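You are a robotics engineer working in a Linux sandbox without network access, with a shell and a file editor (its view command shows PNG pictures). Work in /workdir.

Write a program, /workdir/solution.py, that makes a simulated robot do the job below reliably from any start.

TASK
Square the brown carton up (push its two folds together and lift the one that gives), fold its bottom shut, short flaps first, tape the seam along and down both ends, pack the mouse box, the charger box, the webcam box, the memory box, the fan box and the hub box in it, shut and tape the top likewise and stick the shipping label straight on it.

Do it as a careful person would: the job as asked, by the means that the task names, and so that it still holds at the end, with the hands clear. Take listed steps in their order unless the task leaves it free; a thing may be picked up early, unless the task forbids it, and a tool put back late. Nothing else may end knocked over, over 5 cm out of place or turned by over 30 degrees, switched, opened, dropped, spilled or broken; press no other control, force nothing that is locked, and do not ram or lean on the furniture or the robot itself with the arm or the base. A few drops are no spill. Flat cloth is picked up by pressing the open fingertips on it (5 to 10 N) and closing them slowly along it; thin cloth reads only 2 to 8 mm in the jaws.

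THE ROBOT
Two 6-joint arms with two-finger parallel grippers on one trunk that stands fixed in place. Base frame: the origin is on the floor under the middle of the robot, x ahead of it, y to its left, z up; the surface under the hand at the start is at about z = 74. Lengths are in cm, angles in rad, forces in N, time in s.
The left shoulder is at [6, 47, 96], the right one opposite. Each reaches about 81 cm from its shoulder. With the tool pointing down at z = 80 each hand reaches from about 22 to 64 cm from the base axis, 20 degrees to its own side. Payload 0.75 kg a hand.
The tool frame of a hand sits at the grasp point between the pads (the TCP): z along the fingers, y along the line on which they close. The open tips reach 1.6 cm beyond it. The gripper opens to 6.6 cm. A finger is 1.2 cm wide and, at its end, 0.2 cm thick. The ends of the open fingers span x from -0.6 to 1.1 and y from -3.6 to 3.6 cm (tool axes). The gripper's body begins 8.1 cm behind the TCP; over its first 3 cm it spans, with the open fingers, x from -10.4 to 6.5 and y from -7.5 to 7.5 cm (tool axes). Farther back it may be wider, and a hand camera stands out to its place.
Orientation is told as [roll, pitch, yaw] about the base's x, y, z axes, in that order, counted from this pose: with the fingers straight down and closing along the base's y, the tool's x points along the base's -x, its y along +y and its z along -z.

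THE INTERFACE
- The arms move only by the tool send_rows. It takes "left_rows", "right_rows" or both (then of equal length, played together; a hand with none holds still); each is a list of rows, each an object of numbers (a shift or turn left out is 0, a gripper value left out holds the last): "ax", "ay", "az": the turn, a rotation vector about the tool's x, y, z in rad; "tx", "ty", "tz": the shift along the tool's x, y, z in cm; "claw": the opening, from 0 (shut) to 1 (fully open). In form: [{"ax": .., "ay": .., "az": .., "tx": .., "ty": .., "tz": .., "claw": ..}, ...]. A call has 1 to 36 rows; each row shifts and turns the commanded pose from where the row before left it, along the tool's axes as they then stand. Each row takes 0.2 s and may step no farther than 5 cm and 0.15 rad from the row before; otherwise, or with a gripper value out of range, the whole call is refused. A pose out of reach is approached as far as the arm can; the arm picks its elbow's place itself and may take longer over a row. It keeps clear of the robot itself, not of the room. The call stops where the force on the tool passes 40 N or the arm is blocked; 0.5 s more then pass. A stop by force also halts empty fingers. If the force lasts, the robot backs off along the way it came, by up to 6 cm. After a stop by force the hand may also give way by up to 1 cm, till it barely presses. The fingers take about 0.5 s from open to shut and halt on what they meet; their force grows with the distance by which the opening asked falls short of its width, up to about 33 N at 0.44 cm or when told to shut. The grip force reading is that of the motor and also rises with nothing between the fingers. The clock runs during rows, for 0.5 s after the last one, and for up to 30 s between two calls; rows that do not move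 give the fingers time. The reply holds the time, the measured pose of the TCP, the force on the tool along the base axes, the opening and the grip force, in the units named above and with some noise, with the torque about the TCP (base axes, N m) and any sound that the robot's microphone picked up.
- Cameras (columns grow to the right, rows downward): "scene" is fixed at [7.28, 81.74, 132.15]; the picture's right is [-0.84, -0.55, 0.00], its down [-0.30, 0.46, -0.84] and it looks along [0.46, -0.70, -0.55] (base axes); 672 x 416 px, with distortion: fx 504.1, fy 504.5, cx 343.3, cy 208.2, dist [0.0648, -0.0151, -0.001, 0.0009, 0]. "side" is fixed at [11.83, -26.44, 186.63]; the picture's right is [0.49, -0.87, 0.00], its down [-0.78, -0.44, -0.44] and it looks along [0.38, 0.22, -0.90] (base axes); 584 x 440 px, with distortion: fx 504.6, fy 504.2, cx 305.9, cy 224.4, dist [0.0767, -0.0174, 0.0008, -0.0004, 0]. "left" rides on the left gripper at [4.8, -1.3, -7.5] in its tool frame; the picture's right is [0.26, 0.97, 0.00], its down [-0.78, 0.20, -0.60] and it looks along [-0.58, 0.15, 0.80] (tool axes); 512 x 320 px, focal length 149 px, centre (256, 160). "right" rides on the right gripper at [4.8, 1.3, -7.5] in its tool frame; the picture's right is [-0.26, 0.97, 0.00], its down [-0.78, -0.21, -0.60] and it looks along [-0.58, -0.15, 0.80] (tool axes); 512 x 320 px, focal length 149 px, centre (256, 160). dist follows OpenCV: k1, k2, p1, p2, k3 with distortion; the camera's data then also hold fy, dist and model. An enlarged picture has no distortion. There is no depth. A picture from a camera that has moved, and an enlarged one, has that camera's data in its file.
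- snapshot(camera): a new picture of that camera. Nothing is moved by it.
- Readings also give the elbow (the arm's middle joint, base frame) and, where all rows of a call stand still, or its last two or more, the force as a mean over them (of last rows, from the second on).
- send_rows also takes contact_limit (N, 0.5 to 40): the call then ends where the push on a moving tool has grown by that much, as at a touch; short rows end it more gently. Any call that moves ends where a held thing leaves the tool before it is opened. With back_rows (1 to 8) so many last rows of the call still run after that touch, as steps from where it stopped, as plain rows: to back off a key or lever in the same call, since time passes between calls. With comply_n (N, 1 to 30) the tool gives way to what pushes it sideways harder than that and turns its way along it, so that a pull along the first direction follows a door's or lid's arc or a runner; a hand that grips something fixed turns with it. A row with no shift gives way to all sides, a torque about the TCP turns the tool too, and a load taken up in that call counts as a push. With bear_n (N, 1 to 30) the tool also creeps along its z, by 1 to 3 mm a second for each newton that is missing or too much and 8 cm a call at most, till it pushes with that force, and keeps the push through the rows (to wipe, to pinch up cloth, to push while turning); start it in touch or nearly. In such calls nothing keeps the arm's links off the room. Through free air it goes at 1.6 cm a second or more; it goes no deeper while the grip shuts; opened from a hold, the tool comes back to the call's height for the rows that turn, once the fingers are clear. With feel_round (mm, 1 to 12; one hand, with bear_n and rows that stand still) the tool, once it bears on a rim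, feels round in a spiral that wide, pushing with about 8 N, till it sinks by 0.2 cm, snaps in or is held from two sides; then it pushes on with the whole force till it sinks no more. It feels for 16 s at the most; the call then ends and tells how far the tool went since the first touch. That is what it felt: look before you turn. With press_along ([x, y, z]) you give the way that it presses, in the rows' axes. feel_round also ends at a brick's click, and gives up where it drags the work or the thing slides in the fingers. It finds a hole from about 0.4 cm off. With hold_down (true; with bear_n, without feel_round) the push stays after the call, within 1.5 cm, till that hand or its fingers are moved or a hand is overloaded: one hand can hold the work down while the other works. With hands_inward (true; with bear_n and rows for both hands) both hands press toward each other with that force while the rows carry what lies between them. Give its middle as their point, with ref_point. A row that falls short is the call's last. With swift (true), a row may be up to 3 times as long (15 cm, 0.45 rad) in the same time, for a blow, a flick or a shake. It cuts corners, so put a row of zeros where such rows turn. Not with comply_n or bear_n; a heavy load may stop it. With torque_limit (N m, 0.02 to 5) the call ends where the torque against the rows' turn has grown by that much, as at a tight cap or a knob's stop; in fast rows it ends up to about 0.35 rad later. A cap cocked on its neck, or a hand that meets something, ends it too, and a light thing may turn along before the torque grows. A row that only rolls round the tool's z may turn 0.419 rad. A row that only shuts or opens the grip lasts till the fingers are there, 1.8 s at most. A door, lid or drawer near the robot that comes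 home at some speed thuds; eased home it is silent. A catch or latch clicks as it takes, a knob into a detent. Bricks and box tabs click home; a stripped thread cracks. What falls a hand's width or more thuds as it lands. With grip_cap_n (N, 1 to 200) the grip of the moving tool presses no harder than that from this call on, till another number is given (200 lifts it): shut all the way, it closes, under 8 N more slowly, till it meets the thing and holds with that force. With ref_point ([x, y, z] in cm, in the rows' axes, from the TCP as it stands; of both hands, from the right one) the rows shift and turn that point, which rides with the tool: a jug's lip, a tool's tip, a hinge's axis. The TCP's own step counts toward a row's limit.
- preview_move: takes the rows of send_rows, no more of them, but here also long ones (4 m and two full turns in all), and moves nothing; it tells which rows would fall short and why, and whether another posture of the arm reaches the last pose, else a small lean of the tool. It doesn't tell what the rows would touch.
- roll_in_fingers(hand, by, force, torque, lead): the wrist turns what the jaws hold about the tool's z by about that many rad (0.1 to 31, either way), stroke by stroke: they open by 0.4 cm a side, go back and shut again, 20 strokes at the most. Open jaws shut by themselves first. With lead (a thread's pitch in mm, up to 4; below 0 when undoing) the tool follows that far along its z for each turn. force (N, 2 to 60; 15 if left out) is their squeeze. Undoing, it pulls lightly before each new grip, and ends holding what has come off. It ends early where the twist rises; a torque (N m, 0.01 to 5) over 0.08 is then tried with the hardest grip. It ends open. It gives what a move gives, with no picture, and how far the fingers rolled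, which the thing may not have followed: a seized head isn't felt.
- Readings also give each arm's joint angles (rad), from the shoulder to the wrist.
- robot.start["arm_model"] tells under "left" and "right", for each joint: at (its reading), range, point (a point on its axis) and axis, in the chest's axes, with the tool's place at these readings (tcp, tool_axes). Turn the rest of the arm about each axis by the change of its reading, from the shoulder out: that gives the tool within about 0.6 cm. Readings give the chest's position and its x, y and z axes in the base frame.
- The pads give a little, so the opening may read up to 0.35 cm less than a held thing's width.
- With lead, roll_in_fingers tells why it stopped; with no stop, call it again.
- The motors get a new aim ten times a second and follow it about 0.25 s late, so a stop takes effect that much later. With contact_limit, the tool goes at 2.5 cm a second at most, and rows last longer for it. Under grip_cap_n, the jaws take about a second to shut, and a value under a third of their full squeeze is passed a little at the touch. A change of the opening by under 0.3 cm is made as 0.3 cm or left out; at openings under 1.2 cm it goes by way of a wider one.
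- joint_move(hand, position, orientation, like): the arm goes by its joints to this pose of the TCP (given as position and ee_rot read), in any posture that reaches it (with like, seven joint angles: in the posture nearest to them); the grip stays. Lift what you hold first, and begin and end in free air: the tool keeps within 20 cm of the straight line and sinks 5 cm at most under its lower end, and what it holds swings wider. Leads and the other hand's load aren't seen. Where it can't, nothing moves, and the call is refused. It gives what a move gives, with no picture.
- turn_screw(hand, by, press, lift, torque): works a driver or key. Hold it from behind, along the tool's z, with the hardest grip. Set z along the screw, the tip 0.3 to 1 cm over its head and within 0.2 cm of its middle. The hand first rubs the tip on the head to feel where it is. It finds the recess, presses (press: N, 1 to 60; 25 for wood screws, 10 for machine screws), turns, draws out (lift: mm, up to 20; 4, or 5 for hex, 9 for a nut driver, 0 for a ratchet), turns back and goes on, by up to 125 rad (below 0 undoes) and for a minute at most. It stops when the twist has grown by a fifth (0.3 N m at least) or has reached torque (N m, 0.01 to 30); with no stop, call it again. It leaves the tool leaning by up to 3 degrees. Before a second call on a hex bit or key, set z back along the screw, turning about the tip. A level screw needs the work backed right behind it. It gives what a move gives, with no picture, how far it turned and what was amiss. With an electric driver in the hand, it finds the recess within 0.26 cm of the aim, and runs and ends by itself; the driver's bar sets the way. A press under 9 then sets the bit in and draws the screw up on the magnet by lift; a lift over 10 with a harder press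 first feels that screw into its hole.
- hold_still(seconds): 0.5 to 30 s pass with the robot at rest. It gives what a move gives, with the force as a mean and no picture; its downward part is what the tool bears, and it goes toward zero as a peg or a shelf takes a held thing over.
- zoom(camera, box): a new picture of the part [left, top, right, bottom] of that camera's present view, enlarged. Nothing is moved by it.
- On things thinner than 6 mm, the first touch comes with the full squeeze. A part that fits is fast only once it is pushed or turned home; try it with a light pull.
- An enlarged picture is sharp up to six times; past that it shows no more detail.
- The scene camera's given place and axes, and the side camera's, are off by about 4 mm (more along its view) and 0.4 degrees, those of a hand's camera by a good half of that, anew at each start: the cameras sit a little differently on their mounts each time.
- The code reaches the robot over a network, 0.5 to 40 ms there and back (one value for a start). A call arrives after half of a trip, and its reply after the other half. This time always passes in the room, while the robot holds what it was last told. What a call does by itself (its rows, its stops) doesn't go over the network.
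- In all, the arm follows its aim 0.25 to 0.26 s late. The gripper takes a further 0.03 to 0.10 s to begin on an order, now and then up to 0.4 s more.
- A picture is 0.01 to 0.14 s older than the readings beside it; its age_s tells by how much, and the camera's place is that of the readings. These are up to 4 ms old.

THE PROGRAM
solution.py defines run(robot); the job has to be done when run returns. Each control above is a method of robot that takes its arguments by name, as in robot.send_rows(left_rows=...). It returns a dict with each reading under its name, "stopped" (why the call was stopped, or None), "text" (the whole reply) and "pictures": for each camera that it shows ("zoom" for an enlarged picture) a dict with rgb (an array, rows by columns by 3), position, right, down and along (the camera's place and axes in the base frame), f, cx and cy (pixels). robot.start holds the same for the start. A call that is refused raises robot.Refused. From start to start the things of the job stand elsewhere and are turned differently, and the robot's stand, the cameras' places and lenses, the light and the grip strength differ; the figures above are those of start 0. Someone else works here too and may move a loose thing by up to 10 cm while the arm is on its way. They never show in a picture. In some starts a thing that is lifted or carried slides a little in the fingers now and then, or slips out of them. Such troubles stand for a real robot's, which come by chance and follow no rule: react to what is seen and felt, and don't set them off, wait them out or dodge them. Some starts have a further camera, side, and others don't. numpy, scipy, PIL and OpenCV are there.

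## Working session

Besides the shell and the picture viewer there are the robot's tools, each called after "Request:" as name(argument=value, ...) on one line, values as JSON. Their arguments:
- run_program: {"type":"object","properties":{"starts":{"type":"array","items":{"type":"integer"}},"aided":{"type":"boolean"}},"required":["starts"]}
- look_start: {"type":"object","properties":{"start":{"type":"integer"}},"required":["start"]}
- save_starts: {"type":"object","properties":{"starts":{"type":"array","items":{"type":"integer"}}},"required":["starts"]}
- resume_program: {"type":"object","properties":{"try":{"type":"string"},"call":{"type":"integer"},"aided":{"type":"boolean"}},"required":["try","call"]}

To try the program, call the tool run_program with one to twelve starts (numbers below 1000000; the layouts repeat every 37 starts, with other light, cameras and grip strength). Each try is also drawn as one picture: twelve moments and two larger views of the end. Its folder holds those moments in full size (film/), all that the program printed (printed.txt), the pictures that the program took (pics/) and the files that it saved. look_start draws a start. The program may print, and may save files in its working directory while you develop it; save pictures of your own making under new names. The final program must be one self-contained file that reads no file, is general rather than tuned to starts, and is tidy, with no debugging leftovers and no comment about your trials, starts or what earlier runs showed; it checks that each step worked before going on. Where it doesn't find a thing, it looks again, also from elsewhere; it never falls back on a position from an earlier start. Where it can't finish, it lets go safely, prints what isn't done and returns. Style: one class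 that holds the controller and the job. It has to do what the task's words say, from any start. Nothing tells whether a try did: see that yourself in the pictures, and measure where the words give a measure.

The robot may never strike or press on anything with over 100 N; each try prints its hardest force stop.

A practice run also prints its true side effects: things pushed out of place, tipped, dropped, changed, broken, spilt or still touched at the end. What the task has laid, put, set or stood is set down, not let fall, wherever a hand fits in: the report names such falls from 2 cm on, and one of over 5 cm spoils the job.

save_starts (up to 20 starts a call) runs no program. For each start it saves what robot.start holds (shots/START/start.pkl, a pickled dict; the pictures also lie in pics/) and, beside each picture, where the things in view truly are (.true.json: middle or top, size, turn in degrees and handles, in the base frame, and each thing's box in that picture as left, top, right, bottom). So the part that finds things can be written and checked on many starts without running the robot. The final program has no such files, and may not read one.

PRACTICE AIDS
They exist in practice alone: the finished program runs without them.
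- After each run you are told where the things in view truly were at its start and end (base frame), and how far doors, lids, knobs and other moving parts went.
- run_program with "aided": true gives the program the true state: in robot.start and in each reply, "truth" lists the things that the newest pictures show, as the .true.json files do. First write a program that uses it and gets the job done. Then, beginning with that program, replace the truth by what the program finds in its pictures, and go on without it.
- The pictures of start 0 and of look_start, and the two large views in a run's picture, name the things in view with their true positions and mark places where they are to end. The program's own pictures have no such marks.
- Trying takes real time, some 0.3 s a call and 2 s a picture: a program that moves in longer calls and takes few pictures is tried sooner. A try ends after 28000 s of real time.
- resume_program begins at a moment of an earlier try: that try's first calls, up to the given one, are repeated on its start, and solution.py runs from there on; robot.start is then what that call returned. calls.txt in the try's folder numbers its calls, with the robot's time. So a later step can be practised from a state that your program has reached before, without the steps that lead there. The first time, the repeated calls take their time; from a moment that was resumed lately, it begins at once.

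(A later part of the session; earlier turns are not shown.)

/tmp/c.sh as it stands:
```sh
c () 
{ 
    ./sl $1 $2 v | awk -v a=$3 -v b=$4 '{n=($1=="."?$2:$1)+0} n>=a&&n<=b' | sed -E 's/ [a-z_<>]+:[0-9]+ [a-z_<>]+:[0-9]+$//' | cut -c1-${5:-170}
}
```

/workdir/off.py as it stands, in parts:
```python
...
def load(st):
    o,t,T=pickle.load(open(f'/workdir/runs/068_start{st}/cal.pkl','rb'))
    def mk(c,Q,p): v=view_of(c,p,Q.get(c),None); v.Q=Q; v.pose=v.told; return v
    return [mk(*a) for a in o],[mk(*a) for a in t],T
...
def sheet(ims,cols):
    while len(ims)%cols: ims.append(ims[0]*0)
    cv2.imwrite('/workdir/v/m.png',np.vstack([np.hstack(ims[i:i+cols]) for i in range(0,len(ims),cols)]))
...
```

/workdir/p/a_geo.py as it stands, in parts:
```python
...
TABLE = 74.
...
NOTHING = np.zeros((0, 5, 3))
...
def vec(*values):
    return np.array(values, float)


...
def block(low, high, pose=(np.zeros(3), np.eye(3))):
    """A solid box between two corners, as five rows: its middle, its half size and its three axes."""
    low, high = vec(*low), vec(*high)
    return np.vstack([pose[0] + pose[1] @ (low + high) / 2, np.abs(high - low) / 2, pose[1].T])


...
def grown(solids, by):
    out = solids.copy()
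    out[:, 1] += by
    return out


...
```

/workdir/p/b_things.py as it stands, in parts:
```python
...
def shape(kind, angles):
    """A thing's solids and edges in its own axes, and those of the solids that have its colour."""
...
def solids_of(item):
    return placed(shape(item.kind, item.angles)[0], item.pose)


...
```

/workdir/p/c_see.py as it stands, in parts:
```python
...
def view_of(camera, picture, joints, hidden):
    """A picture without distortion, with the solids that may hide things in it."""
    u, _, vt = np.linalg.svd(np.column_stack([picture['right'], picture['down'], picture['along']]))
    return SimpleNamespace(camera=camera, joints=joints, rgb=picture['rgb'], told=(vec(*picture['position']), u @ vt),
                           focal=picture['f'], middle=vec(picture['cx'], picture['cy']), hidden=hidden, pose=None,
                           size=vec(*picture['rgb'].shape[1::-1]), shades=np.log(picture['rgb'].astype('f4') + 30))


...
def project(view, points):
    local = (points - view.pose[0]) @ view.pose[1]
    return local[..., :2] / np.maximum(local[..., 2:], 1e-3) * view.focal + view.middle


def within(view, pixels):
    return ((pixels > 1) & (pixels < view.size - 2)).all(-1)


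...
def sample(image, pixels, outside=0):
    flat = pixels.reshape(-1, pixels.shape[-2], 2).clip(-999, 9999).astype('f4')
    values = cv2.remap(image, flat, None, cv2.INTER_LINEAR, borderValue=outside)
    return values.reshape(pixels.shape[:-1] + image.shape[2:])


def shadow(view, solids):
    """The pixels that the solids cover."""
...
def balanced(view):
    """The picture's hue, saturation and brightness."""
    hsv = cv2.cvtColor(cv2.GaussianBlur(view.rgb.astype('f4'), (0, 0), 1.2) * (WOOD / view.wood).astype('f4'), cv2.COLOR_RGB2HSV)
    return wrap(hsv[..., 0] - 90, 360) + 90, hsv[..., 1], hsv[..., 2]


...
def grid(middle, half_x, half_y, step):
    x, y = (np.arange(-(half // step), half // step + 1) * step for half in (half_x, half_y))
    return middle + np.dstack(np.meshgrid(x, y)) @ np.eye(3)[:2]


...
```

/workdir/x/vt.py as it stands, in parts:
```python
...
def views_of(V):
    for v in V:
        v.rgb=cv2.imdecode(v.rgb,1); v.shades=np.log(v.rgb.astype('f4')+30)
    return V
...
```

```bash
cd /workdir && ls runs/088_start10/*tape* runs/088_start12/*tape*; grep -n "ERROR\|RECOVER\|STEP 1[5-9]" runs/088_start10/log.txt runs/088_start12/log.txt | cut -c1-220
```

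```text
runs/088_start10/f0358_tape.jpg
runs/088_start10/f0751_tape.jpg
runs/088_start10/f0848_tape.jpg
runs/088_start10/f0947_tape.jpg
runs/088_start12/f0353_tape.jpg
runs/088_start12/f0740_tape.jpg
runs/088_start12/f0840_tape.jpg
runs/088_start10/log.txt:378:ERROR 12 541 RuntimeError('the mouse box does not go down into the carton') ['pack:1396']
runs/088_start10/log.txt:379:RECOVER 541
runs/088_start10/log.txt:447:STEP 15 push the carton to the tape gun  call 639 t 905 real 649
runs/088_start10/log.txt:455:STEP 16 shut and tape the top  call 651 t 933 real 662
runs/088_start10/log.txt:535:ERROR 16 751 RuntimeError('the tape does not run all along the seam and down both ends') ['tape_seam:1827', 'check_tape:2055', 'check_tape:1801']
runs/088_start10/log.txt:536:RECOVER 751
runs/088_start10/log.txt:545:STEP 16 shut and tape the top  call 760 t 1085 real 802
runs/088_start10/log.txt:616:ERROR 16 848 RuntimeError('the tape does not run all along the seam and down both ends') ['tape_seam:1827', 'check_tape:2055', 'check_tape:1801']
runs/088_start10/log.txt:617:RECOVER 848
runs/088_start10/log.txt:626:STEP 16 shut and tape the top  call 857 t 1218 real 919
runs/088_start10/log.txt:699:ERROR 16 947 RuntimeError('the tape does not run all along the seam and down both ends') ['tape_seam:1827', 'check_tape:2055', 'check_tape:1801']
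runs/088_start10/log.txt:700:RECOVER 947
runs/088_start10/log.txt:709:STEP 16 shut and tape the top  call 956 t 1353 real 1015
runs/088_start10/log.txt:772:ERROR 16 1027 RuntimeError('a pose is out of reach') ['tape_seam:1821', 'roll:1747', 'move_gun:1723', 'move:979']
runs/088_start10/log.txt:773:RECOVER 1027
runs/088_start12/log.txt:375:ERROR 12 542 RuntimeError('the mouse box does not go down into the carton') ['pack:1396']
runs/088_start12/log.txt:376:RECOVER 542
runs/088_start12/log.txt:434:STEP 15 push the carton to the tape gun  call 628 t 900 real 639
runs/088_start12/log.txt:443:STEP 16 shut and tape the top  call 641 t 929 real 654
runs/088_start12/log.txt:522:ERROR 16 740 RuntimeError('the tape does not run all along the seam and down both ends') ['tape_seam:1827', 'check_tape:2055', 'check_tape:1801']
runs/088_start12/log.txt:523:RECOVER 740
runs/088_start12/log.txt:532:STEP 16 shut and tape the top  call 749 t 1077 real 787
runs/088_start12/log.txt:605:ERROR 16 840 RuntimeError('the tape does not run all along the seam and down both ends') ['tape_seam:1827', 'check_tape:2055', 'check_tape:1801']
runs/088_start12/log.txt:606:RECOVER 840
runs/088_start12/log.txt:615:STEP 16 shut and tape the top  call 849 t 1212 real 905
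runs/088_start12/log.txt:670:ERROR 16 913 RuntimeError('a pose is out of reach') ['tape_seam:1821', 'roll:1747', 'move_gun:1723', 'move:979']
runs/088_start12/log.txt:671:RECOVER 913
runs/088_start12/log.txt:686:STEP 16 shut and tape the top  call 931 t 1322 real 988
runs/088_start12/log.txt:752:ERROR 16 1008 RuntimeError('a pose is out of reach') ['tape_seam:1821', 'roll:1747', 'move_gun:1723', 'move:979']
runs/088_start12/log.txt:753:RECOVER 1008
```

```bash
cd /workdir && python3 -c "
import cv2,numpy as np
ims=[cv2.imread(f) for f in ['runs/088_start10/f0751_tape.jpg','runs/088_start12/f0740_tape.jpg','runs/088_start12/f0840_tape.jpg']]
w=max(i.shape[1] for i in ims); print([i.shape for i in ims])
cv2.imwrite('v/m.png',np.vstack([np.pad(i,((0,0),(0,w-i.shape[1]),(0,0))) for i in ims]))"; . /tmp/c.sh; c 088_start10 16 690 735 200
```

```text
[(330, 1496, 3), (330, 1496, 3), (330, 1496, 3)]
 . 690 t988 r [49.8 -4.8 99.9] lag[0.3 -0.1 -0.1] F[12. 5. -7.] w2.28 T-0.70 h-4.2
 691 heard: rip
 . 691 t989 r [49.8 -4.9 99.9] lag[0.3 -0.2 -0.1] F[12. 4. -7.] w2.35 T-0.76 h-4.0
 . 692 t990 r [49.8 -4.9 100.1] lag[0.4 -0.2 0.1] F[12. 4. -8.] w2.40 T-0.81 h-3.7
 . 693 t991 r [49.7 -4.9 100.] lag[0.3 -0.2 0.] F[11. 4. -8.] w2.48 T-0.86 h-3.7
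 . 694 t992 r [49.7 -4.9 100.1] lag[0.4 -0.2 0.1] F[12. 3. -6.] w2.52 T-0.92 h-3.5
 697 gauge gun slid [0.37 0.14 0.01] [-0.4 1.4 0.] w 2.52 | err [-0.21 -0.43 -0.14] 0.3 tilt 92 | gauge_gun:1731
 . 698 t993 r [49.8 -5. 100.1] lag[0.5 -0.3 0.5] F[6. 1. -2.] w2.52 T-0.77 h-4.4
 699 heard: rip, rip
 . 699 t996 r [49.7 -5. 102.8] lag[0.3 -0.2 -0.1] F[5. 1. -9.] w2.53 T-0.67 h-1.7
 . 700 t997 r [51.2 -4.7 104.8] lag[0.1 -0. 0.3] F[-8. -4. -4.] w2.18 T0.19 h0.8
 703 gauge gun slid [0.27 -0.03 -0.09] [0.4 0.8 0.6] w 2.18 | err [-0.14 -0.4 -0.11] 1.6 tilt 92 | gauge_gun:1731
 . 704 t1000 r [47. -4.5 107.6] lag[0.1 0.1 -0.1] F[8. 4. -6.] w2.18 T0.15 h2.8
 705 heard: rip
 . 705 t1002 r [46.8 -4.6 105.7] lag[-0.1 0. 1.2] F[1. 0. 3.] w2.18 T0.14 h1.0
 706 heard: rip, rip
 . 706 t1004 r [42. -4.8 105.7] lag[0.1 -0.1 1.8] F[7. 4. 1.] w2.18 T-0.08 h1.2
 . 707 t1007 l [35.4 1.5 85.3] lag[0.2 -0.4 1.8] F[-7. 9. 18.] w0.00 tape_seam:1815
 708 heard: rip, rip, rip
 . 708 t1012 r [26.3 -4.8 105.6] lag[0. 0. 1.7] F[6. 4. 2.] w2.18 T-0.11 h1.1
 . 709 t1015 r [21.1 -4.8 105.9] lag[-0.1 0.1 0.2] F[4. 6. -6.] w2.18 T0.16 h1.6
 . 710 t1016 r [14.7 -4.8 103.4] lag[0.1 0.2 0.5] F[1. 1. -0.] w2.18 T0.26 h0.8
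 . 711 t1019 r [8.5 -6.4 94.9] lag[-0.1 0. 0.3] F[0. 1. -1.] w2.18 T0.35 h-2.5 roll:1747
 . 712 t1020 r [8.6 -6.5 94.5] lag[-0.1 -0. -0.1] F[-2. -5. -2.] w2.18 T0.41 h-2.7 settle:948
 . 713 t1020 r [9.7 -6.5 94.3] lag[-0.3 -0.1 -0.2] F[-3. -4. -0.] w2.19 T0.56 h-2.9
 . 714 t1022 r [9.8 -6.4 94.4] lag[-0.3 0.1 -0.2] F[-4. -3. -1.] w2.38 T0.78 h-1.0
 715 heard: rip
 . 715 t1023 r [9.7 -6.3 94.5] lag[-0.6 0.1 -0.1] F[-5. -4. 1.] w2.53 T0.98 h0.6
 . 716 t1023 r [9.7 -6.3 94.5] lag[-0.7 0.1 -0.1] F[-6. -4. -2.] w2.62 T1.14 h1.5
 . 717 t1024 r [9.7 -6.3 94.6] lag[-0.6 0.1 -0.] F[-6. -4. 2.] w2.70 T1.21 h2.1
 . 718 t1025 r [9.6 -6.3 94.5] lag[-0.8 0.1 -0.1] F[-8. -3. -2.] w2.74 T1.31 h2.4
 721 gauge gun slid [0.68 -0.08 -0.03] [-0.7 -2.1 -0.6] w 2.74 | err [-0.12 -0.31 -0.13] -0.9 tilt 89 | gauge_gun:1731
 722 heard: rip
 . 722 t1028 r [9.7 -6.3 97.5] lag[-0.7 0.1 -0.2] F[-6. 0. -12.] w2.79 T1.27 h-0.8
 723 heard: rip, rip
 . 723 t1032 r [9.8 -6.3 93.8] lag[-0.6 0.1 0.1] F[-5. -3. 1.] w2.81 T1.07 h-4.5
 . 724 t1034 r [8.7 -6.4 97.1] lag[0.1 0.1 -0.] F[2. 5. -11.] w2.58 T0.14 h-5.2
 727 gauge gun slid [0.2 -0.11 0.12] [-1.1 -0.1 1.1] w 2.58 | err [-0.13 -0.44 -0.09] -1.8 tilt 90 | gauge_gun:1731
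 728 heard: snap
 . 728 t1038 r [16.4 -4.9 114.] lag[-0.1 0.1 0.1] F[0. 1. -9.] w2.57 T0.19 h9.0
 . 729 t1040 l [34.9 12.2 93.2] lag[-0.1 -0.2 -0.2] F[4. -2. -1.] w0.00 tape_seam:1822
 . 730 t1042 r [45.1 -20.6 110.2] lag[-0.1 0.1 0.1] F[-6. -1. -5.] w2.18 T-0.08 h11.9 tape_seam:1823
 . 731 t1045 r [46.4 -25. 118.9] lag[-0. 0. -0.2] F[-0. 1. -7.] w2.18 T0.27 h13.6
 734 gauge gun slid [0.47 0.21 0.09] [2. 2.3 -0.3] w 2.18 | err [-0.04 -0.5 -0.2] 2.3 tilt 92 | gauge_gun:1731
```

View /workdir/v/m.png

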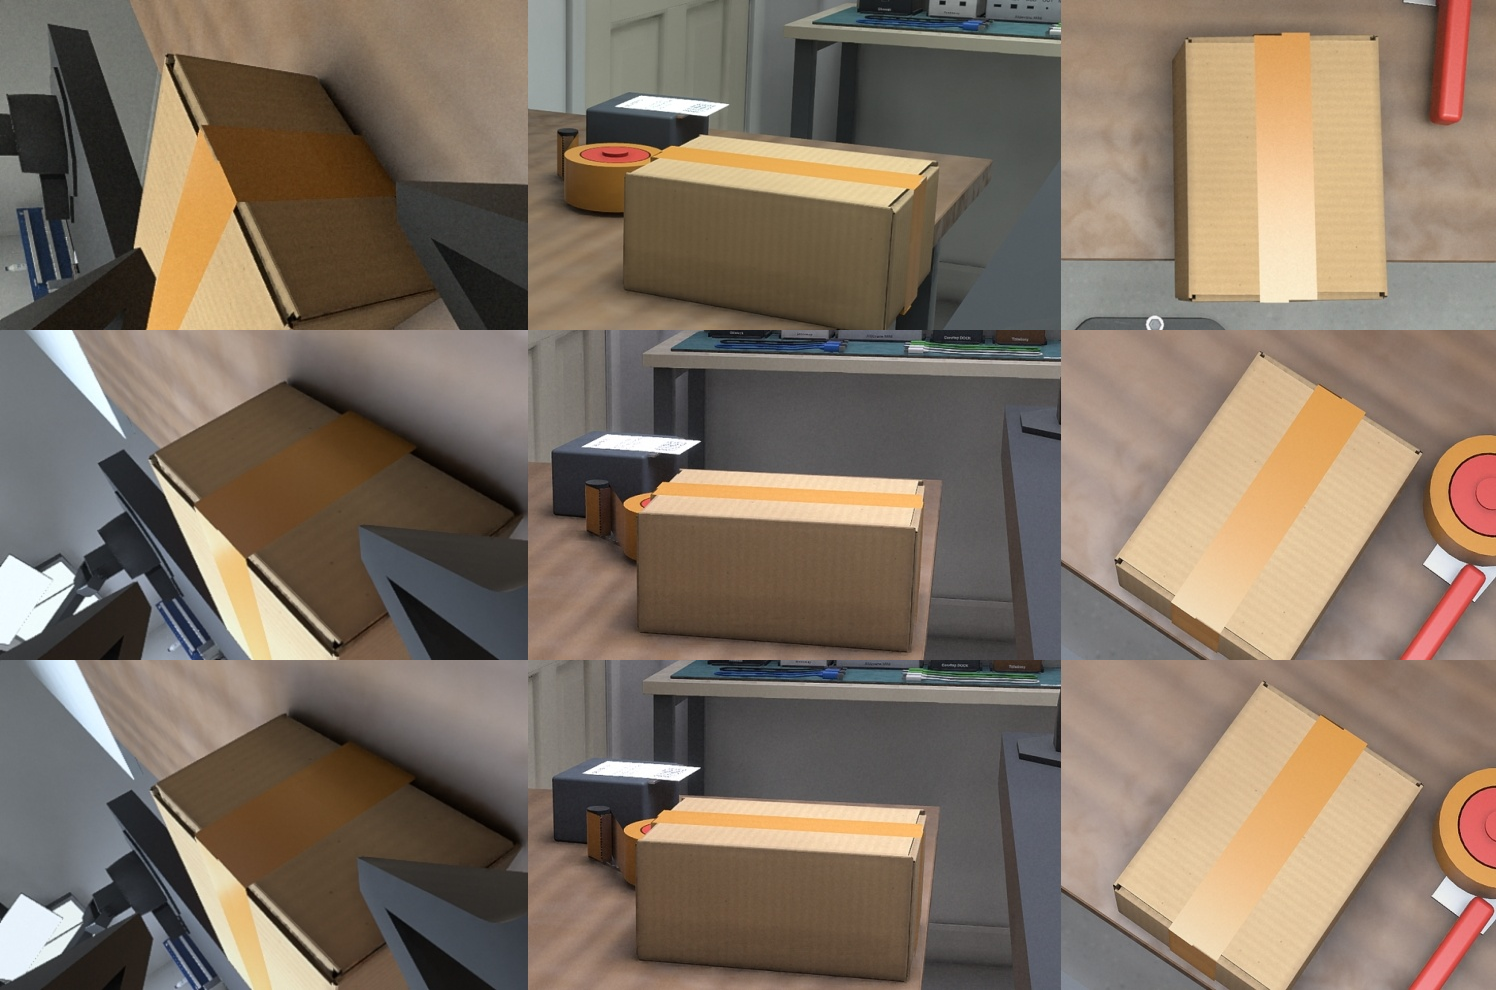

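```bash
cd /workdir && . /tmp/c.sh; c 088_start10 12 520 545 190; echo; c 088_start12 12 528 545 190; echo;  ./sl 088_start17 12 v | tail -12 | cut -c1-170; ./sl 088_start21 12 v | tail -12 | cut -c1-170
```

```text
 520 spot mouse mouse [37.03 54.04 75.9] yaw 89.4 q0.98 c0.86 moved 0.0 | err [-0.17 -0.26 0.] 0.4 tilt 0 | hover:1155
 . 521 t752 l [36.9 54.1 80.4] lag[-0.2 0. 0.2] F[1. 1. 2.] w6.60 close_in:1164
 . 522 t753 l [36.9 54.1 80.1] lag[-0.1 0. -0.1] F[-4. -0. 2.] w6.60 settle:948
 525 spot mouse mouse [37.02 54.03 75.9] yaw 89.4 q0.96 c0.83 moved 0.0 | err [-0.18 -0.27 0.] 0.4 tilt 0 | close_in:1166
 . 526 t754 l [36.8 54.1 77.1] lag[-0.2 0. -0.1] F[1. 0. 2.] w6.60
 . 527 t756 l [36.8 54. 77.] lag[-0.2 0. -0.2] F[-2. 1. 3.] w5.46 grip:920
 . 528 t757 l [37. 54. 84.1] lag[-0. -0. -0.1] F[-0. -1. -5.] w5.46
 . 529 t760 l [36.8 27.5 93.1] lag[-0.1 -0.1 0.1] F[0. 0. -5.] w5.46 travel:1051
 532 spot carton crate [37.2 9.24 79.2] yaw 1.3 [0. 0. 0. -89. -89.] q0.90 c0.53 moved 0.6 | err [-0.32 -0.31 0.] 0.3 bab=90 bat=-88 baw=91 frb=90 leb=90 let=0 lew=89 rib=90 rit=-0 riw=89 | 
 . 533 t762 l [37. 7.5 93.] lag[-0.2 -0. -0.] F[-5. 6. -2.] w5.46 pack:1385
 536 gauge mouse slid [-0.07 -0.07 -0.13] [-0. 0.1 -0.4] w 5.46 | err [-0.33 -0.22 -0.08] -0.3 tilt 0 | pack:1386
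 . 537 t764 l [36.9 7.4 83.4] lag[-0.3 -0.2 0.1] F[2. -2. 1.] w5.46 pack:1392
 . 538 t765 l [37.3 7.8 83.2] lag[0.1 0.1 -0.1] F[2. -1. 1.] w5.46
 . 539 t766 l [37. 7.7 83.3] lag[-0.1 0. -0.1] F[-1. 2. -5.] w5.46
 . 540 t767 l [37.3 7.6 83.3] lag[0.1 -0. -0.1] F[0. 1. -3.] w5.46
 . 541 t769 l [37.4 5.9 79.5] lag[0.2 -0.3 1.7] F[-4. 7. 22.] w5.47 pack:1394
 . 543 t780 l [37. 58.7 84.1] lag[-0.1 0.1 -0.] F[0. -0. 2.] w5.46 travel:1051
 . 544 t781 l [36.9 58.7 79.4] lag[-0.1 0.1 0.2] F[0. 0. 2.] w5.46 set_box_down:1338
 . 545 t782 l [37.1 58.6 79.1] lag[0.1 0. 0.] F[-2. 2. 8.] w5.46 settle:948

 . 528 t771 l [39.8 57.2 77.4] lag[0. 0.1 0.2] F[1. 1. 3.] w6.60
 . 529 t772 l [39.8 57.2 77.3] lag[-0. 0. 0.1] F[1. 1. 6.] w5.45 grip:920
 . 530 t774 l [39.9 57. 84.3] lag[0.1 -0.1 0.1] F[-0. 0. -5.] w5.45
 . 532 t782 l [37.5 27.7 93.2] lag[0. 0. 0.2] F[1. 1. -4.] w5.45 travel:1051
 535 spot carton crate [37.4 9.46 79.2] yaw -0.3 [0. 0. 0. -88. -89.] q0.97 c0.52 moved 0.8 | err [0.26 0.11 0.] 0.7 bab=90 bat=-88 baw=91 frb=90 leb=90 let=1 lew=89 rib=90 rit=-0 riw=89 | p
 . 536 t785 l [37.3 7.8 93.3] lag[-0.1 0. 0.3] F[-5. 7. -3.] w5.45 pack:1385
 539 gauge mouse slid [0.02 0.02 -0.05] [0.3 0.1 0.2] w 5.45 | err [0.35 0.08 -0.03] 0.7 tilt 1 | pack:1386
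 . 540 t786 l [37.3 7.5 83.8] lag[-0.2 -0.3 0.3] F[1. -1. 1.] w5.45 pack:1392
 . 541 t787 l [37.5 7.8 83.5] lag[0.1 0. 0.] F[1. -1. 2.] w5.45
 . 542 t790 l [37.6 6.1 79.7] lag[0.2 -0.2 1.8] F[-2. 3. 25.] w5.45 pack:1394
 . 543 t795 l [36.9 55.4 84.4] lag[-0.1 -0. 0.1] F[1. -0. 2.] w5.45 travel:1051
 . 544 t796 l [36.9 55.5 79.6] lag[-0.1 0. 0.2] F[1. -0. 2.] w5.45 set_box_down:1338
 . 545 t797 l [36.9 55.7 77.7] lag[-0.1 0.3 0.4] F[-0. 2. 9.] w5.48 set_box_down:1340

 . 572 t800 l [59.4 53.9 83.8] lag[0.1 -0. -0.4] F[-1. 1. -4.] w5.42 take_box:1325 pack:1378
 . 573 t802 l [37.6 24.6 92.8] lag[0.1 -0.3 -0.2] F[6. -4. -1.] w5.42 travel:1051 approach:1062 pack:1383
 576 spot carton crate [38.07 6.47 79.2] yaw 0.9 [0. 0. 0. -89. -89.] q0.95 c0.45 moved 0.5 | err [-0.1 -0.08 0.] -0.1 bab=90 bat=-90 baw=90 let=0 lew=90 rit=0 riw=90 | p
 . 577 t805 l [38. 4.7 92.9] lag[-0.1 -0.2 -0.1] F[-6. 9. -3.] w5.42 pack:1385
 580 gauge mouse slid [-0.01 -0.04 0.03] [0.4 0.3 -0.5] w 5.42 | err [-0.08 -0.07 -0.03] -0.5 tilt 1 | pack:1386
 . 581 t806 l [38.1 4.3 84.2] lag[0. -0.7 0.9] F[-0. -2. 8.] w5.46 pack:1392
 . 582 t807 l [38. 4.7 83.3] lag[-0.1 -0.2 0.] F[2. -6. 8.] w5.44 settle:948 pack:1393
 . 583 t808 l [38. 5. 83.2] lag[-0. 0. -0.1] F[-6. 3. 6.] w5.42 settle:948 pack:1393
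 . 584 t811 l [38.3 3.7 78.] lag[0.2 0.2 0.3] F[2. 0. 10.] w5.42 pack:1394
 . 585 t812 l [38.2 4. 77.1] lag[0.1 0.4 -0.6] F[2. -0. 4.] w6.32 grip:920 release:928 pack:1397
 . 586 t814 l [38.3 3.8 92.2] lag[0.2 0.2 -0.8] F[-1. 2. -4.] w6.34 pack:1399
 . 590 t816 l [37.8 25.3 92.7] lag[0.1 -0.2 -0.3] F[6. -4. -0.] w6.34 pack:1402
 . 530 t743 l [59.4 63. 76.5] lag[-0.3 -0.1 -0.7] F[0. 0. 5.] w5.42 grip:920 take_box:1317 pack:1378
 . 531 t744 l [59.6 63. 83.5] lag[-0.1 0. -0.7] F[-1. -1. -4.] w5.42 take_box:1325 pack:1378
 . 532 t748 l [37.2 27.9 93.1] lag[0. -0. 0.1] F[6. -3. -1.] w5.42 travel:1051 approach:1062 pack:1383
 535 spot carton crate [37.47 9.61 79.2] yaw 1.1 [0. 0. 0. -88. -89.] q0.90 c0.52 moved 0.7 | err [-0.27 0.06 0.] 0.1 bab=90 bat=-88 baw=91 frb=90 leb=90 let=0 lew=89 rib
 . 536 t750 l [37.3 8. 93.1] lag[-0.2 0.1 0.1] F[-5. 8. -3.] w5.42 pack:1385
 539 gauge mouse slid [-0.08 -0.05 -0.09] [0.2 0.9 -0.8] w 5.42 | err [-0.26 0.05 -0.1] -1.1 tilt 0 | pack:1386
 . 540 t752 l [37.5 8.3 83.1] lag[0. 0.1 0.3] F[2. -1. 2.] w5.42 pack:1392
 . 541 t753 l [37.5 8.4 82.7] lag[0. 0.1 -0.1] F[-5. 6. -0.] w5.42 settle:948 pack:1393
 . 542 t755 l [37.6 6.8 77.9] lag[0.2 -0.1 0.6] F[1. 1. 8.] w5.46 pack:1394
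 . 543 t757 l [37.3 7.1 77.] lag[-0.2 0.2 -0.2] F[-0. 1. 1.] w6.37 grip:920 release:928 pack:1397
 . 544 t759 l [37.3 6.9 92.7] lag[-0.2 0.1 -0.3] F[-0. 1. -4.] w6.37 pack:1399
 . 548 t761 l [37.2 28.7 93.2] lag[0.1 0.1 0.2] F[5. -3. -0.] w6.37 pack:1402
```

```bash
cd /workdir && ./sl 088_start14 3 | head -12; ls runs/088_start14 | tail -22; ./sl 088_start18 0 | head; ls runs/088_start18 | head -30; cat x/h2.py
```

```text
STEP 3 stand it up call 357 t 629 real 376
 364 MISS carton tube [45.76 13.62 82.34] yaw -99.3 [-2. 0. 0. 0. 0.] q0.82 c0.09 moved 0.0 | err [-0.19 -0.21 -0.] -0.3 bab=0 bat=0 baw=88 frb=-0 leb=0 lew=92 rib=0 rit=-0 riw=92 | hover:1155 pinch:1507 stand_
 367 MISS carton tube [43.72 15.79 82.34] yaw 170.7 [-2. 0. 0. 0. 0.] q0.47 c0.09 moved 3.0 | err [-2.5 2.34 -0.] -0.3 bab=0 bat=0 baw=88 frb=-0 leb=0 lew=92 rib=0 riw=92 | hover:1155 pinch:1507 stand_up:1526
 422 MISS carton tube [47.94 15.5 82.34] yaw 170.9 [-2. 0. 0. 0. 0.] q0.34 c0.19 moved 2.9 | err [1.71 2.06 -0.] -0.1 bab=0 bat=0 baw=88 frb=-0 leb=0 lew=92 rib=0 rit=-0 riw=92 | hover:1155 pinch:1507 stand_up:
ERROR 3 422 RuntimeError('the carton is not to be seen') ['stand_up:1526', 'pinch:1507', 'hover:1155', 'find:1132']
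RECOVER 422
 431 MISS carton tube [45.73 13.79 82.34] yaw -99.4 [-1. 5. 0. 3. 2.] q0.79 c0.07 moved 0.2 | err [-0.19 0.14 -0.01] -0.4 bab=0 leb=0 lew=92 | recover:1940 recover:2071 <genexpr>:1955
 433 MISS carton tube [43.4 12.24 82.34] yaw 171.6 [1. 7. 27. 2. 4.] q0.42 c0.08 moved 2.7 | err [-2.42 -1.27 -0.01] 0.6 bab=0 leb=0 lew=92 | recover:1940 recover:2071 <genexpr>:1955
 487 spot carton tube [45.77 13.6 82.34] yaw -99.2 [-2. -1. -1. -0. 0.] q0.80 c0.24 moved 0.0 | err [-0.18 -0.2 -0.] -0.2 bab=0 bat=0 baw=88 frb=-0 leb=0 lew=92 rib=0 rit=-0 riw=92 | recover:1940 recover:2071 <
STEP 3 stand it up call 487 t 869 real 498
 491 MISS carton tube [45.75 13.63 82.34] yaw -99.3 [-2. -1. -1. -0. 0.] q0.81 c0.11 moved 0.0 | err [-0.2 -0.17 -0.] -0.3 bab=0 bat=0 baw=88 frb=-0 leb=0 lew=92 rib=0 rit=-0 riw=92 | hover:1155 pinch:1507 stan
 494 MISS carton tube [43.71 16.29 82.34] yaw 170.7 [-2. -1. -1. -0. 0.] q0.45 c0.11 moved 3.4 | err [-2.49 2.84 -0.] -0.3 bab=0 bat=0 baw=88 frb=-0 leb=0 lew=92 rib=0 riw=92 | hover:1155 pinch:1507 stand_up:15
f0687_carton.jpg
f0687_carton.pkl
f0745_carton.jpg
f0745_carton.pkl
f0748_carton.jpg
f0748_carton.pkl
f0803_carton.pkl
f0812_carton.jpg
f0812_carton.pkl
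f0814_carton.jpg
f0814_carton.pkl
film
film.png
joints.txt
log.txt
pics
printed.txt
s0.pkl
s1.pkl
s2.pkl
s3.pkl
solution.py
STEP 0 find the things call 0 t 0 real 0
 60 spot carton lying [39.85 4.14 74.] yaw -81.9 [88. 0. 0. 0. 0.] q0.61 c0.74 moved 3.9 | err [0.15 -0.06 -0.2] 0.1 bab=0 bat=0 baw=178 frb=0 frt=0 leb=0 let=0 lew=2 rib=-0 riw=2 | survey:1214
 60 spot gun gun [43.6 -30.75 76.9] yaw 4.9 q0.82 c0.77 moved 1.3 | err [0.1 -0.05 0.] 0.9 tilt 0 | survey:1214
 60 MISS feeder feeder [54.06 -50.28 81.5] yaw 36.1 q0.58 c0.63 moved 4.8 | err [-0.04 -0.18 0.] 0.1 | survey:1214
ERROR 0 60 RuntimeError('the feeder is not to be seen') ['survey:1216']
RECOVER 60
 70 spot carton lying [39.79 4.13 74.] yaw -81.9 [88. -1. 2. 4. 1.] q0.78 c0.67 moved 0.1 | err [0.09 -0.07 -0.2] 0.1 | recover:1940 recover:2071 <genexpr>:1955
STEP 0 find the things call 70 t 132 real 93
 128 spot carton lying [39.9 4.15 74.] yaw -82.0 [88. 0. 0. 0. 0.] q0.62 c0.75 moved 3.8 | err [0.2 -0.05 -0.2] 0.0 bab=0 bat=0 baw=178 frb=0 frt=0 leb=0 let=0 lew=2 rib=-0 riw=2 | survey:1214
 128 spot gun gun [43.61 -30.74 76.9] yaw 5.0 q0.82 c0.79 moved 1.3 | err [0.11 -0.04 0.] 1.0 tilt 0 | survey:1214
calls.txt
e128.pkl
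e196.pkl
e264.pkl
e60.pkl
f0060_feeder.pkl
f0070_carton.jpg
f0070_carton.pkl
f0128_feeder.pkl
f0138_carton.jpg
f0138_carton.pkl
f0196_feeder.pkl
f0206_carton.jpg
f0206_carton.pkl
f0264_feeder.pkl
f0274_carton.jpg
f0274_carton.pkl
film
film.png
joints.txt
log.txt
pics
printed.txt
s0.pkl
solution.py
from off import *
from x.vt import views_of,error,freedom_of
f=sys.argv[1]
name,item,V,a,others,T=pickle.load(open(f,'rb')); V=views_of(V)
images=[evidence(v,item,others) for v in V]
fr=freedom_of(item,())
little=np.radians(np.arange(-16,17,4))
for g in item, search(item,V,images,2.5,little)[0]:
    m=fit(g,V,others,fr); print(g.pose[0],m.pose[0],m.quality,search(m,V,images,0,[0])[1],[round(search(m,[v],[i],0,[0])[1],2) for v,i in zip(V,images)],error(name,m,T), m.doubt)
cv2.imwrite('v/m.png',np.hstack([cv2.resize(((i[...,0]+1)*127).astype('u1'),(430,330)) for i in images]))
```

```bash
cd /workdir && ./px h2 runs/088_start14/f0364_carton.pkl; python3 -c "
import cv2,numpy as np
ims=[cv2.imread(f) for f in ['runs/088_start14/f0364_carton.jpg','v/m.png']]
w=max(i.shape[1] for i in ims); print([i.shape for i in ims])
cv2.imwrite('v/m.png',np.vstack([np.pad(i,((0,0),(0,w-i.shape[1]),(0,0))) for i in ims]))"; cat x/vt.py; cat off.py
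```

```text
[45.75 13.62 82.34] [45.79 13.61 82.34] 0.8174132560936893 0.07049897445065645 [np.float64(-0.04), np.float64(0.13), np.float64(0.09)] (np.float64(0.2719632543980683), np.float64(-0.26881997591342965), np.float64(-0.2506481080938605)) [0.01 0.   0.01 0.   0.   0.   0.   0.   0.   0.   0.  ]
[45.75 14.12 82.34] [45.79 13.6  82.34] 0.820193513568376 0.07013336652804161 [np.float64(-0.04), np.float64(0.13), np.float64(0.09)] (np.float64(0.2768622314266983), np.float64(-0.26083587093406496), np.float64(-0.2506481080938605)) [0.01 0.   0.01 0.   0.   0.   0.   0.   0.   0.   0.  ]
[(330, 1496, 3), (330, 1290, 3)]
"""./px vt RUNGLOB PATTERN [shift]: replays saved spot calls"""
from off import *
def views_of(V):
    for v in V:
        v.rgb=cv2.imdecode(v.rgb,1); v.shades=np.log(v.rgb.astype('f4')+30)
    return V
def error(name,m,T):
    k={'gun':'red tape gun','feeder':'shipping label','label':'shipping label','carton':'brown carton'}.get(name,name+' box')
    if k not in T: return None
    t=T[k]; c=m.pose[0]; a=0
    if name=='carton':
        if m.kind!='lying': c=min([compose(m.pose,(s*HALF_WIDTH*mix(ACROSS,AHEAD,m.angles[0])+s*.15*ACROSS,np.eye(3)))[0] for s in (1,-1)],key=lambda c:norm(c-t['centre']))
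        w=T.get('brown carton left wall'); a=abs(90-w['now'])-abs(np.degrees(m.angles[0])) if w else 0
    return norm((c-t['centre'])[:2]),np.degrees(wrap(heading(m.pose[1][:,0])-np.radians(t['yaw']),SQUARE)),a
def freedom_of(item,loose):
    axes=np.abs(item.pose[1].T); return np.r_[axes@ON_TABLE[:3],axes@ON_TABLE[3:],[.1*(i in loose) for i in range(len(item.angles))]]
if sys.argv[0].endswith('vt.py'):
    shift=float(sys.argv[3]) if len(sys.argv)>3 else 0; rng=np.random.default_rng(1); R=[]; t0=time.time()
    for f in sorted(glob.glob(f'runs/{sys.argv[1]}/f*_{sys.argv[2]}.pkl')):
        if 'held' in f: continue
        name,item,V,a,others,T=pickle.load(open(f,'rb')); V=views_of(V); half,loose=(list(a)+[None,()][len(a):])[:2]
        if shift:
            if half is not None: continue
            item=thing(item.kind,item.pose[0]+shift*mix(AHEAD,ACROSS,rng.uniform(0,7)),0,item.angles,turn(UP*rng.uniform(-.5,.5))@item.pose[1])
        m=best_match(item,V,others,freedom_of(item,loose),half)
        e=error(name,m,T) if m else None
        if e is None: continue
        good=e[0]<.8 and abs(e[1])<3.5 and abs(e[2])<4; R.append((name in BOXES,good,m.quality,m.colour))
        if (good and (m.quality+m.colour<1.3)) or (not good and (m.quality+m.colour>.9 or not shift)): print(f[5:-4],'good' if good else 'BAD','q%.2f c%.2f'%(m.quality,m.colour),np.round(e,1),half or '')
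    R=np.array(R); print(len(R),'good',R[:,1].sum(),'%.0fs'%(time.time()-t0))
"""offline helpers: load parts, captured views"""
import pickle,sys,time,glob
exec(''.join(open(f).read() for f in sorted(glob.glob('/workdir/p/[abc]_*.py'))))
np.set_printoptions(precision=2,suppress=True,linewidth=170)
STARTS=[0,1,2,3,4,7,15,19,23,29,33,36]
def load(st):
    o,t,T=pickle.load(open(f'/workdir/runs/068_start{st}/cal.pkl','rb'))
    def mk(c,Q,p): v=view_of(c,p,Q.get(c),None); v.Q=Q; v.pose=v.told; return v
    return [mk(*a) for a in o],[mk(*a) for a in t],T
def hide(views,E):
    for v in views:
        v.pose=camera_pose(v,E[v.camera]); v.hidden=np.vstack([PLATFORM]+[grown(arm_solids(h,v.Q[h],E[h],6.6),.3) for h in HANDS])
def true_things(T):
    out={}
    for n in BOXES:
        t=T[n+' box']; out[n]=thing(n,t['centre'],np.radians(t['yaw']+90*(t['size'][1]>t['size'][0])))
    if 'red tape gun' in T: t=T['red tape gun']; out['gun']=thing('gun',t['centre'],np.radians(t['yaw']))
    t=T['shipping label']; out['feeder']=thing('feeder',t['centre'],np.radians(t['yaw']+90))
    y=np.radians(T['brown carton inside']['yaw']); c=vec(*T['brown carton left wall']['centre'])+3*mix(AHEAD,ACROSS,y)
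    out['carton']=thing('lying',at_height(T.get('brown carton',{'centre':c})['centre'],74),y,(np.radians(88),0,0,0,0))
    return out
def draw(v,items,w=None,hidden=False):
    im=v.rgb[...,::-1].copy()
    if hidden: im[shadow(v,v.hidden)]//=2
    for it in items:
        e=world_edges(it); m=edge_marks(v,e,solids_of(it),.5)
        if m:
            for a,b in project(v,e[m.index]): cv2.line(im,tuple((a*16).astype(int).tolist()),tuple((b*16).astype(int).tolist()),(255,0,255),1,cv2.LINE_AA,4)
    return cv2.resize(im,(w,int(w*.7)),interpolation=cv2.INTER_AREA) if w else im
def sheet(ims,cols):
    while len(ims)%cols: ims.append(ims[0]*0)
    cv2.imwrite('/workdir/v/m.png',np.vstack([np.hstack(ims[i:i+cols]) for i in range(0,len(ims),cols)]))
def wood(V,Ts=()):
    G=grid(vec(50,0,TABLE),17,60,2).reshape(-1,3); W={}
    for v in V: px=project(v,G); W.setdefault(v.camera,[]).append(sample(v.rgb,px[None])[0][within(v,px)&~crossed(v.pose[0],G,v.hidden)])
    for v in list(V)+list(Ts): v.wood=np.median(np.vstack(W[v.camera]),0)
NONE=np.zeros((0,5,3))
def survey(V):
    I={}; oth=lambda:np.vstack([NONE]+[solids_of(i) for i in I.values()])
    I['carton']=best_match(thing('lying',(40,8,74),-np.pi/2,(np.radians(88),0,0,0,0)),V,oth(),np.r_[ON_TABLE,np.zeros(5)],np.radians(np.arange(-60,61,8)),(22,25))
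    I['gun']=best_match(thing('gun',(44,-32,76.9)),V,oth(),ON_TABLE,ALL_ROUND,(20,28))
    I['feeder']=best_match(thing('feeder',(52,-46,81.5)),V,oth(),ON_TABLE,HALF_ROUND,(26,24))
    for n in ('mouse','webcam','memory','fan','charger','hub'): I[n]=best_match(thing(n,(50,22,74+BOXES[n][2]/2)),V,oth(),ON_TABLE,HALF_ROUND,(28,46))
    return I
def errs(I,T):
    s=''
    for n,t in true_things(T).items():
        i=I[n]; d=i.pose[0]-t.pose[0]; a=np.degrees(wrap(heading(i.pose[1][:,0])-heading(t.pose[1][:,0]),np.pi if n in BOXES else 2*np.pi))
        s+=' %s %.1f %.1f %.0f q%.0f c%.0f|'%(n[:3],d[0],d[1],a,100*i.quality,100*getattr(i,'colour',0))
    return s
def kept(pat):
    f=sorted(glob.glob('/workdir/runs/'+pat))[0]; name,item,V,a,others,T=pickle.load(open(f,'rb'))
    for v in V: v.rgb=cv2.imdecode(v.rgb,1); v.shades=np.log(v.rgb.astype('f4')+30)
    return name,item,V,a,others,T
```

View /workdir/v/m.png

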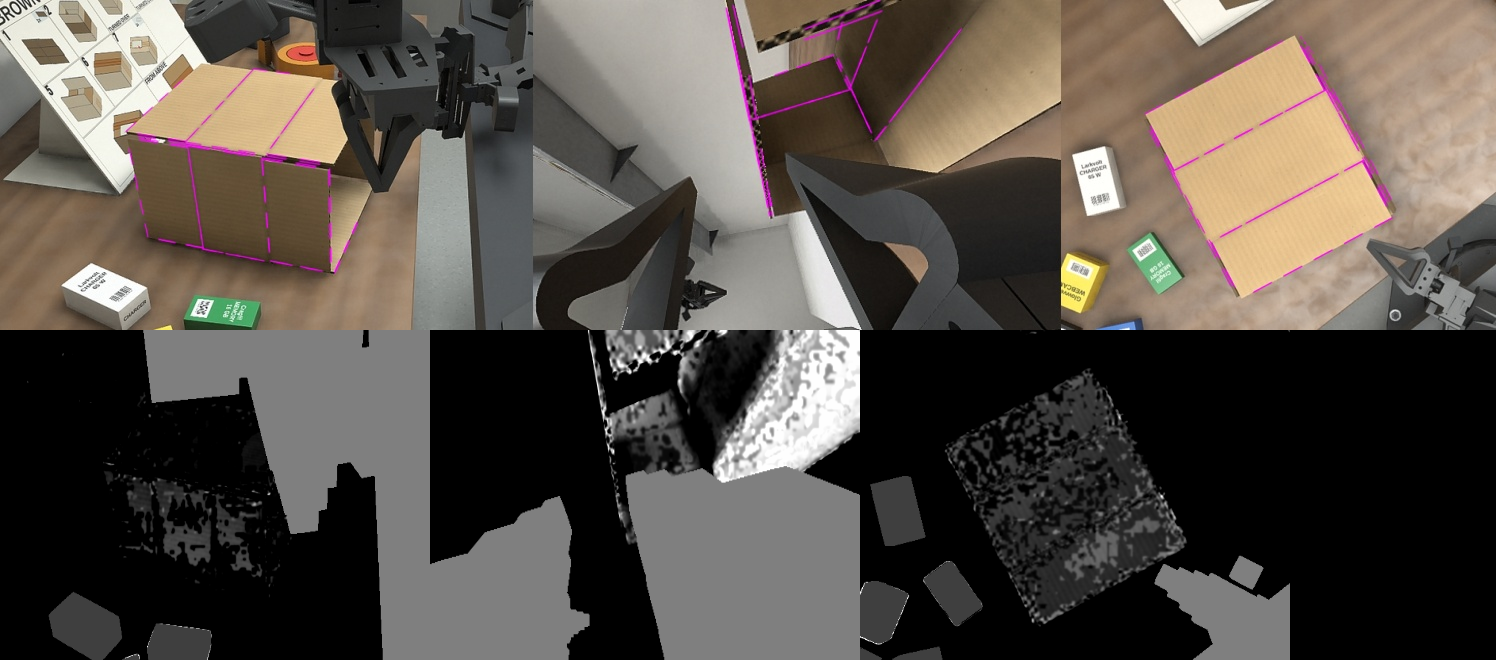

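```bash
cd /workdir && cat > x/col.py <<'E'
from off import *
from x.vt import views_of
import collections
for d in sorted(glob.glob('runs/08[6-8]_*')):
    fs=sorted(glob.glob(d+'/f*_carton.pkl'))
    R=collections.defaultdict(list); W={}
    for f in fs[::4]:
        name,item,V,a,others,T=pickle.load(open(f,'rb'))
        if len(V)>4 or a and a[0] is not None: continue
        V=views_of(V)
        for v in V:
            m=shadow(v,solids_of(item))&~shadow(v,v.hidden)
            m=cv2.erode(m.astype('u1'),np.ones((15,15),'u1'))>0
            out=~shadow(v,grown(solids_of(item),2))&~shadow(v,v.hidden)&shadow(v,np.array([block((32,-50,73),(66,50,74))]))&~shadow(v,grown(others,1))
            if m.sum()<2000 or out.sum()<2000: continue
            b=np.dstack(balanced(v))
            R[v.camera].append(np.r_[np.median(b[m],0),np.median(b[out],0)]); W[v.camera]=v.wood
    print(d[5:],' | '.join('%s %s'%(c[:2],' '.join(['%.0f'%x if i%3==0 else '%.2f'%x for i,x in enumerate(np.median(r,0))])) for c,r in sorted(R.items())))
E
./px col
```

```text
086_start0 le 36 0.37 0.71 28 0.36 0.46 | ri 37 0.37 0.75 29 0.34 0.38 | sc 44 0.32 0.66 32 0.34 0.46 | si 36 0.40 0.73 29 0.37 0.50
086_start19 le 35 0.33 0.72 28 0.33 0.51 | ri 38 0.36 0.73 30 0.33 0.53 | sc 34 0.45 0.41 29 0.37 0.48 | si 37 0.39 0.74 29 0.35 0.51
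086_start2 le 37 0.33 0.74 28 0.32 0.51 | ri 40 0.31 0.66 31 0.29 0.52 | sc 35 0.40 0.41 30 0.33 0.45 | si 37 0.38 0.71 30 0.33 0.51
086_start3 le 35 0.41 0.57 29 0.36 0.46 | ri 38 0.36 0.66 30 0.32 0.46 | sc 35 0.43 0.41 30 0.36 0.51 | si 36 0.39 0.69 29 0.32 0.48
086_start30 sc 37 0.32 0.54 29 0.32 0.35 | si 38 0.40 0.72 32 0.32 0.51
086_start5 le 36 0.38 0.46 29 0.35 0.56 | ri 35 0.40 0.38 30 0.27 0.50 | sc 34 0.42 0.36 29 0.34 0.45 | si 35 0.42 0.66 29 0.34 0.48
086_start6 le 37 0.37 0.63 29 0.34 0.54 | ri 38 0.37 0.62 31 0.30 0.47 | sc 35 0.37 0.43 29 0.34 0.49 | si 36 0.38 0.65 29 0.33 0.48
086_start9 le 37 0.32 0.63 28 0.31 0.46 | ri 37 0.34 0.63 29 0.28 0.48 | sc 36 0.42 0.43 31 0.34 0.48 | si 36 0.40 0.72 29 0.33 0.50
087_start9 sc 35 0.43 0.43 31 0.34 0.57 | si 40 0.37 0.81 30 0.31 0.60
088_start10 le 38 0.37 0.56 30 0.34 0.54 | ri 38 0.38 0.62 30 0.32 0.51 | sc 35 0.44 0.38 30 0.36 0.49 | si 35 0.42 0.69 29 0.34 0.48
088_start12 le 35 0.34 0.49 28 0.33 0.46 | ri 38 0.34 0.62 30 0.26 0.48 | sc 34 0.44 0.36 30 0.34 0.49 | si 34 0.41 0.69 28 0.35 0.49
088_start14 le 33 0.38 0.67 25 0.34 0.42 | ri 34 0.32 0.60 24 0.29 0.30 | sc 29 0.39 0.39 22 0.33 0.36 | si 31 0.39 0.65 21 0.28 0.47
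088_start17 le 34 0.39 0.70 26 0.32 0.49 | ri 36 0.33 0.67 27 0.24 0.50 | sc 32 0.42 0.37 28 0.36 0.44 | si 35 0.41 0.70 28 0.35 0.48
088_start18 sc 38 0.34 0.77 30 0.33 0.48 | si 36 0.39 0.75 29 0.36 0.51
088_start20 le 37 0.36 0.41 30 0.32 0.51 | ri 36 0.38 0.59 29 0.27 0.52 | sc 35 0.42 0.36 30 0.35 0.47 | si 36 0.39 0.66 29 0.34 0.50
088_start21 le 37 0.33 0.66 28 0.33 0.50 | ri 38 0.32 0.64 29 0.32 0.49 | sc 36 0.41 0.43 31 0.33 0.52 | si 36 0.39 0.71 29 0.33 0.50
088_start22 le 35 0.42 0.44 29 0.29 0.60 | ri 35 0.40 0.37 28 0.24 0.52 | sc 33 0.44 0.46 29 0.35 0.55 | si 44 0.35 0.70 29 0.35 0.51
```

```bash
cd /workdir && cat > x/col2.py <<'E'
from off import *
ims=[]
for st in (14,17,10):
    S=pickle.load(open(f'shots/{st}/start.pkl','rb'))
    d=pickle.load(open(f'runs/088_start{st}/s1.pkl','rb'))[0]
    for c in 'scene','side':
        v=view_of(c,S['pictures'][c],None,NOTHING); v.pose=v.told; v.wood=d['wood'][c]
        G=grid(vec(50,-4,TABLE),17,52,2).reshape(-1,3); px=project(v,G); ok=within(v,px)
        col=sample(v.rgb,px[None])[0][ok].astype(float); b=sample(np.dstack(balanced(v)),px[None])[0][ok]
        print(st,c,v.wood,np.median(col,0),np.histogram(b[:,0],np.arange(10,50,3))[0])
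        im=v.rgb[...,::-1].copy()
        for p in px[ok][::3]: cv2.circle(im,tuple(p.astype(int).tolist()),1,(255,0,255),-1)
        ims.append(cv2.resize(im,(560,380)))
sheet(ims[::2]+ims[1::2],3)
E
./px col2
```

```text
14 scene [186. 159. 118.] [161. 134. 106.] [ 11   7  22 221 127  35 283   3   2   2   5   7   4]
14 side [171.  145.5 112. ] [153. 130. 112.] [  7  10  26 157 241  38 202  13   1   5   1   4   4]
17 scene [156. 126.  98.] [156. 125.  98.] [  4   2   0   4   8 140 207  74 213   3   8  20   1]
17 side [162. 132. 105.] [151. 124. 100.] [  3   1   1   2   5 165 273  43 177  16  25  15  24]
10 scene [146. 125. 102.] [163. 140. 115.] [ 13   3   3   8  12  19 418  52 214  44   5  18   4]
10 side [150. 127. 106.] [150. 126. 105.] [  9   1   2   2   3  34 509  33 194  15  12   9  11]
```

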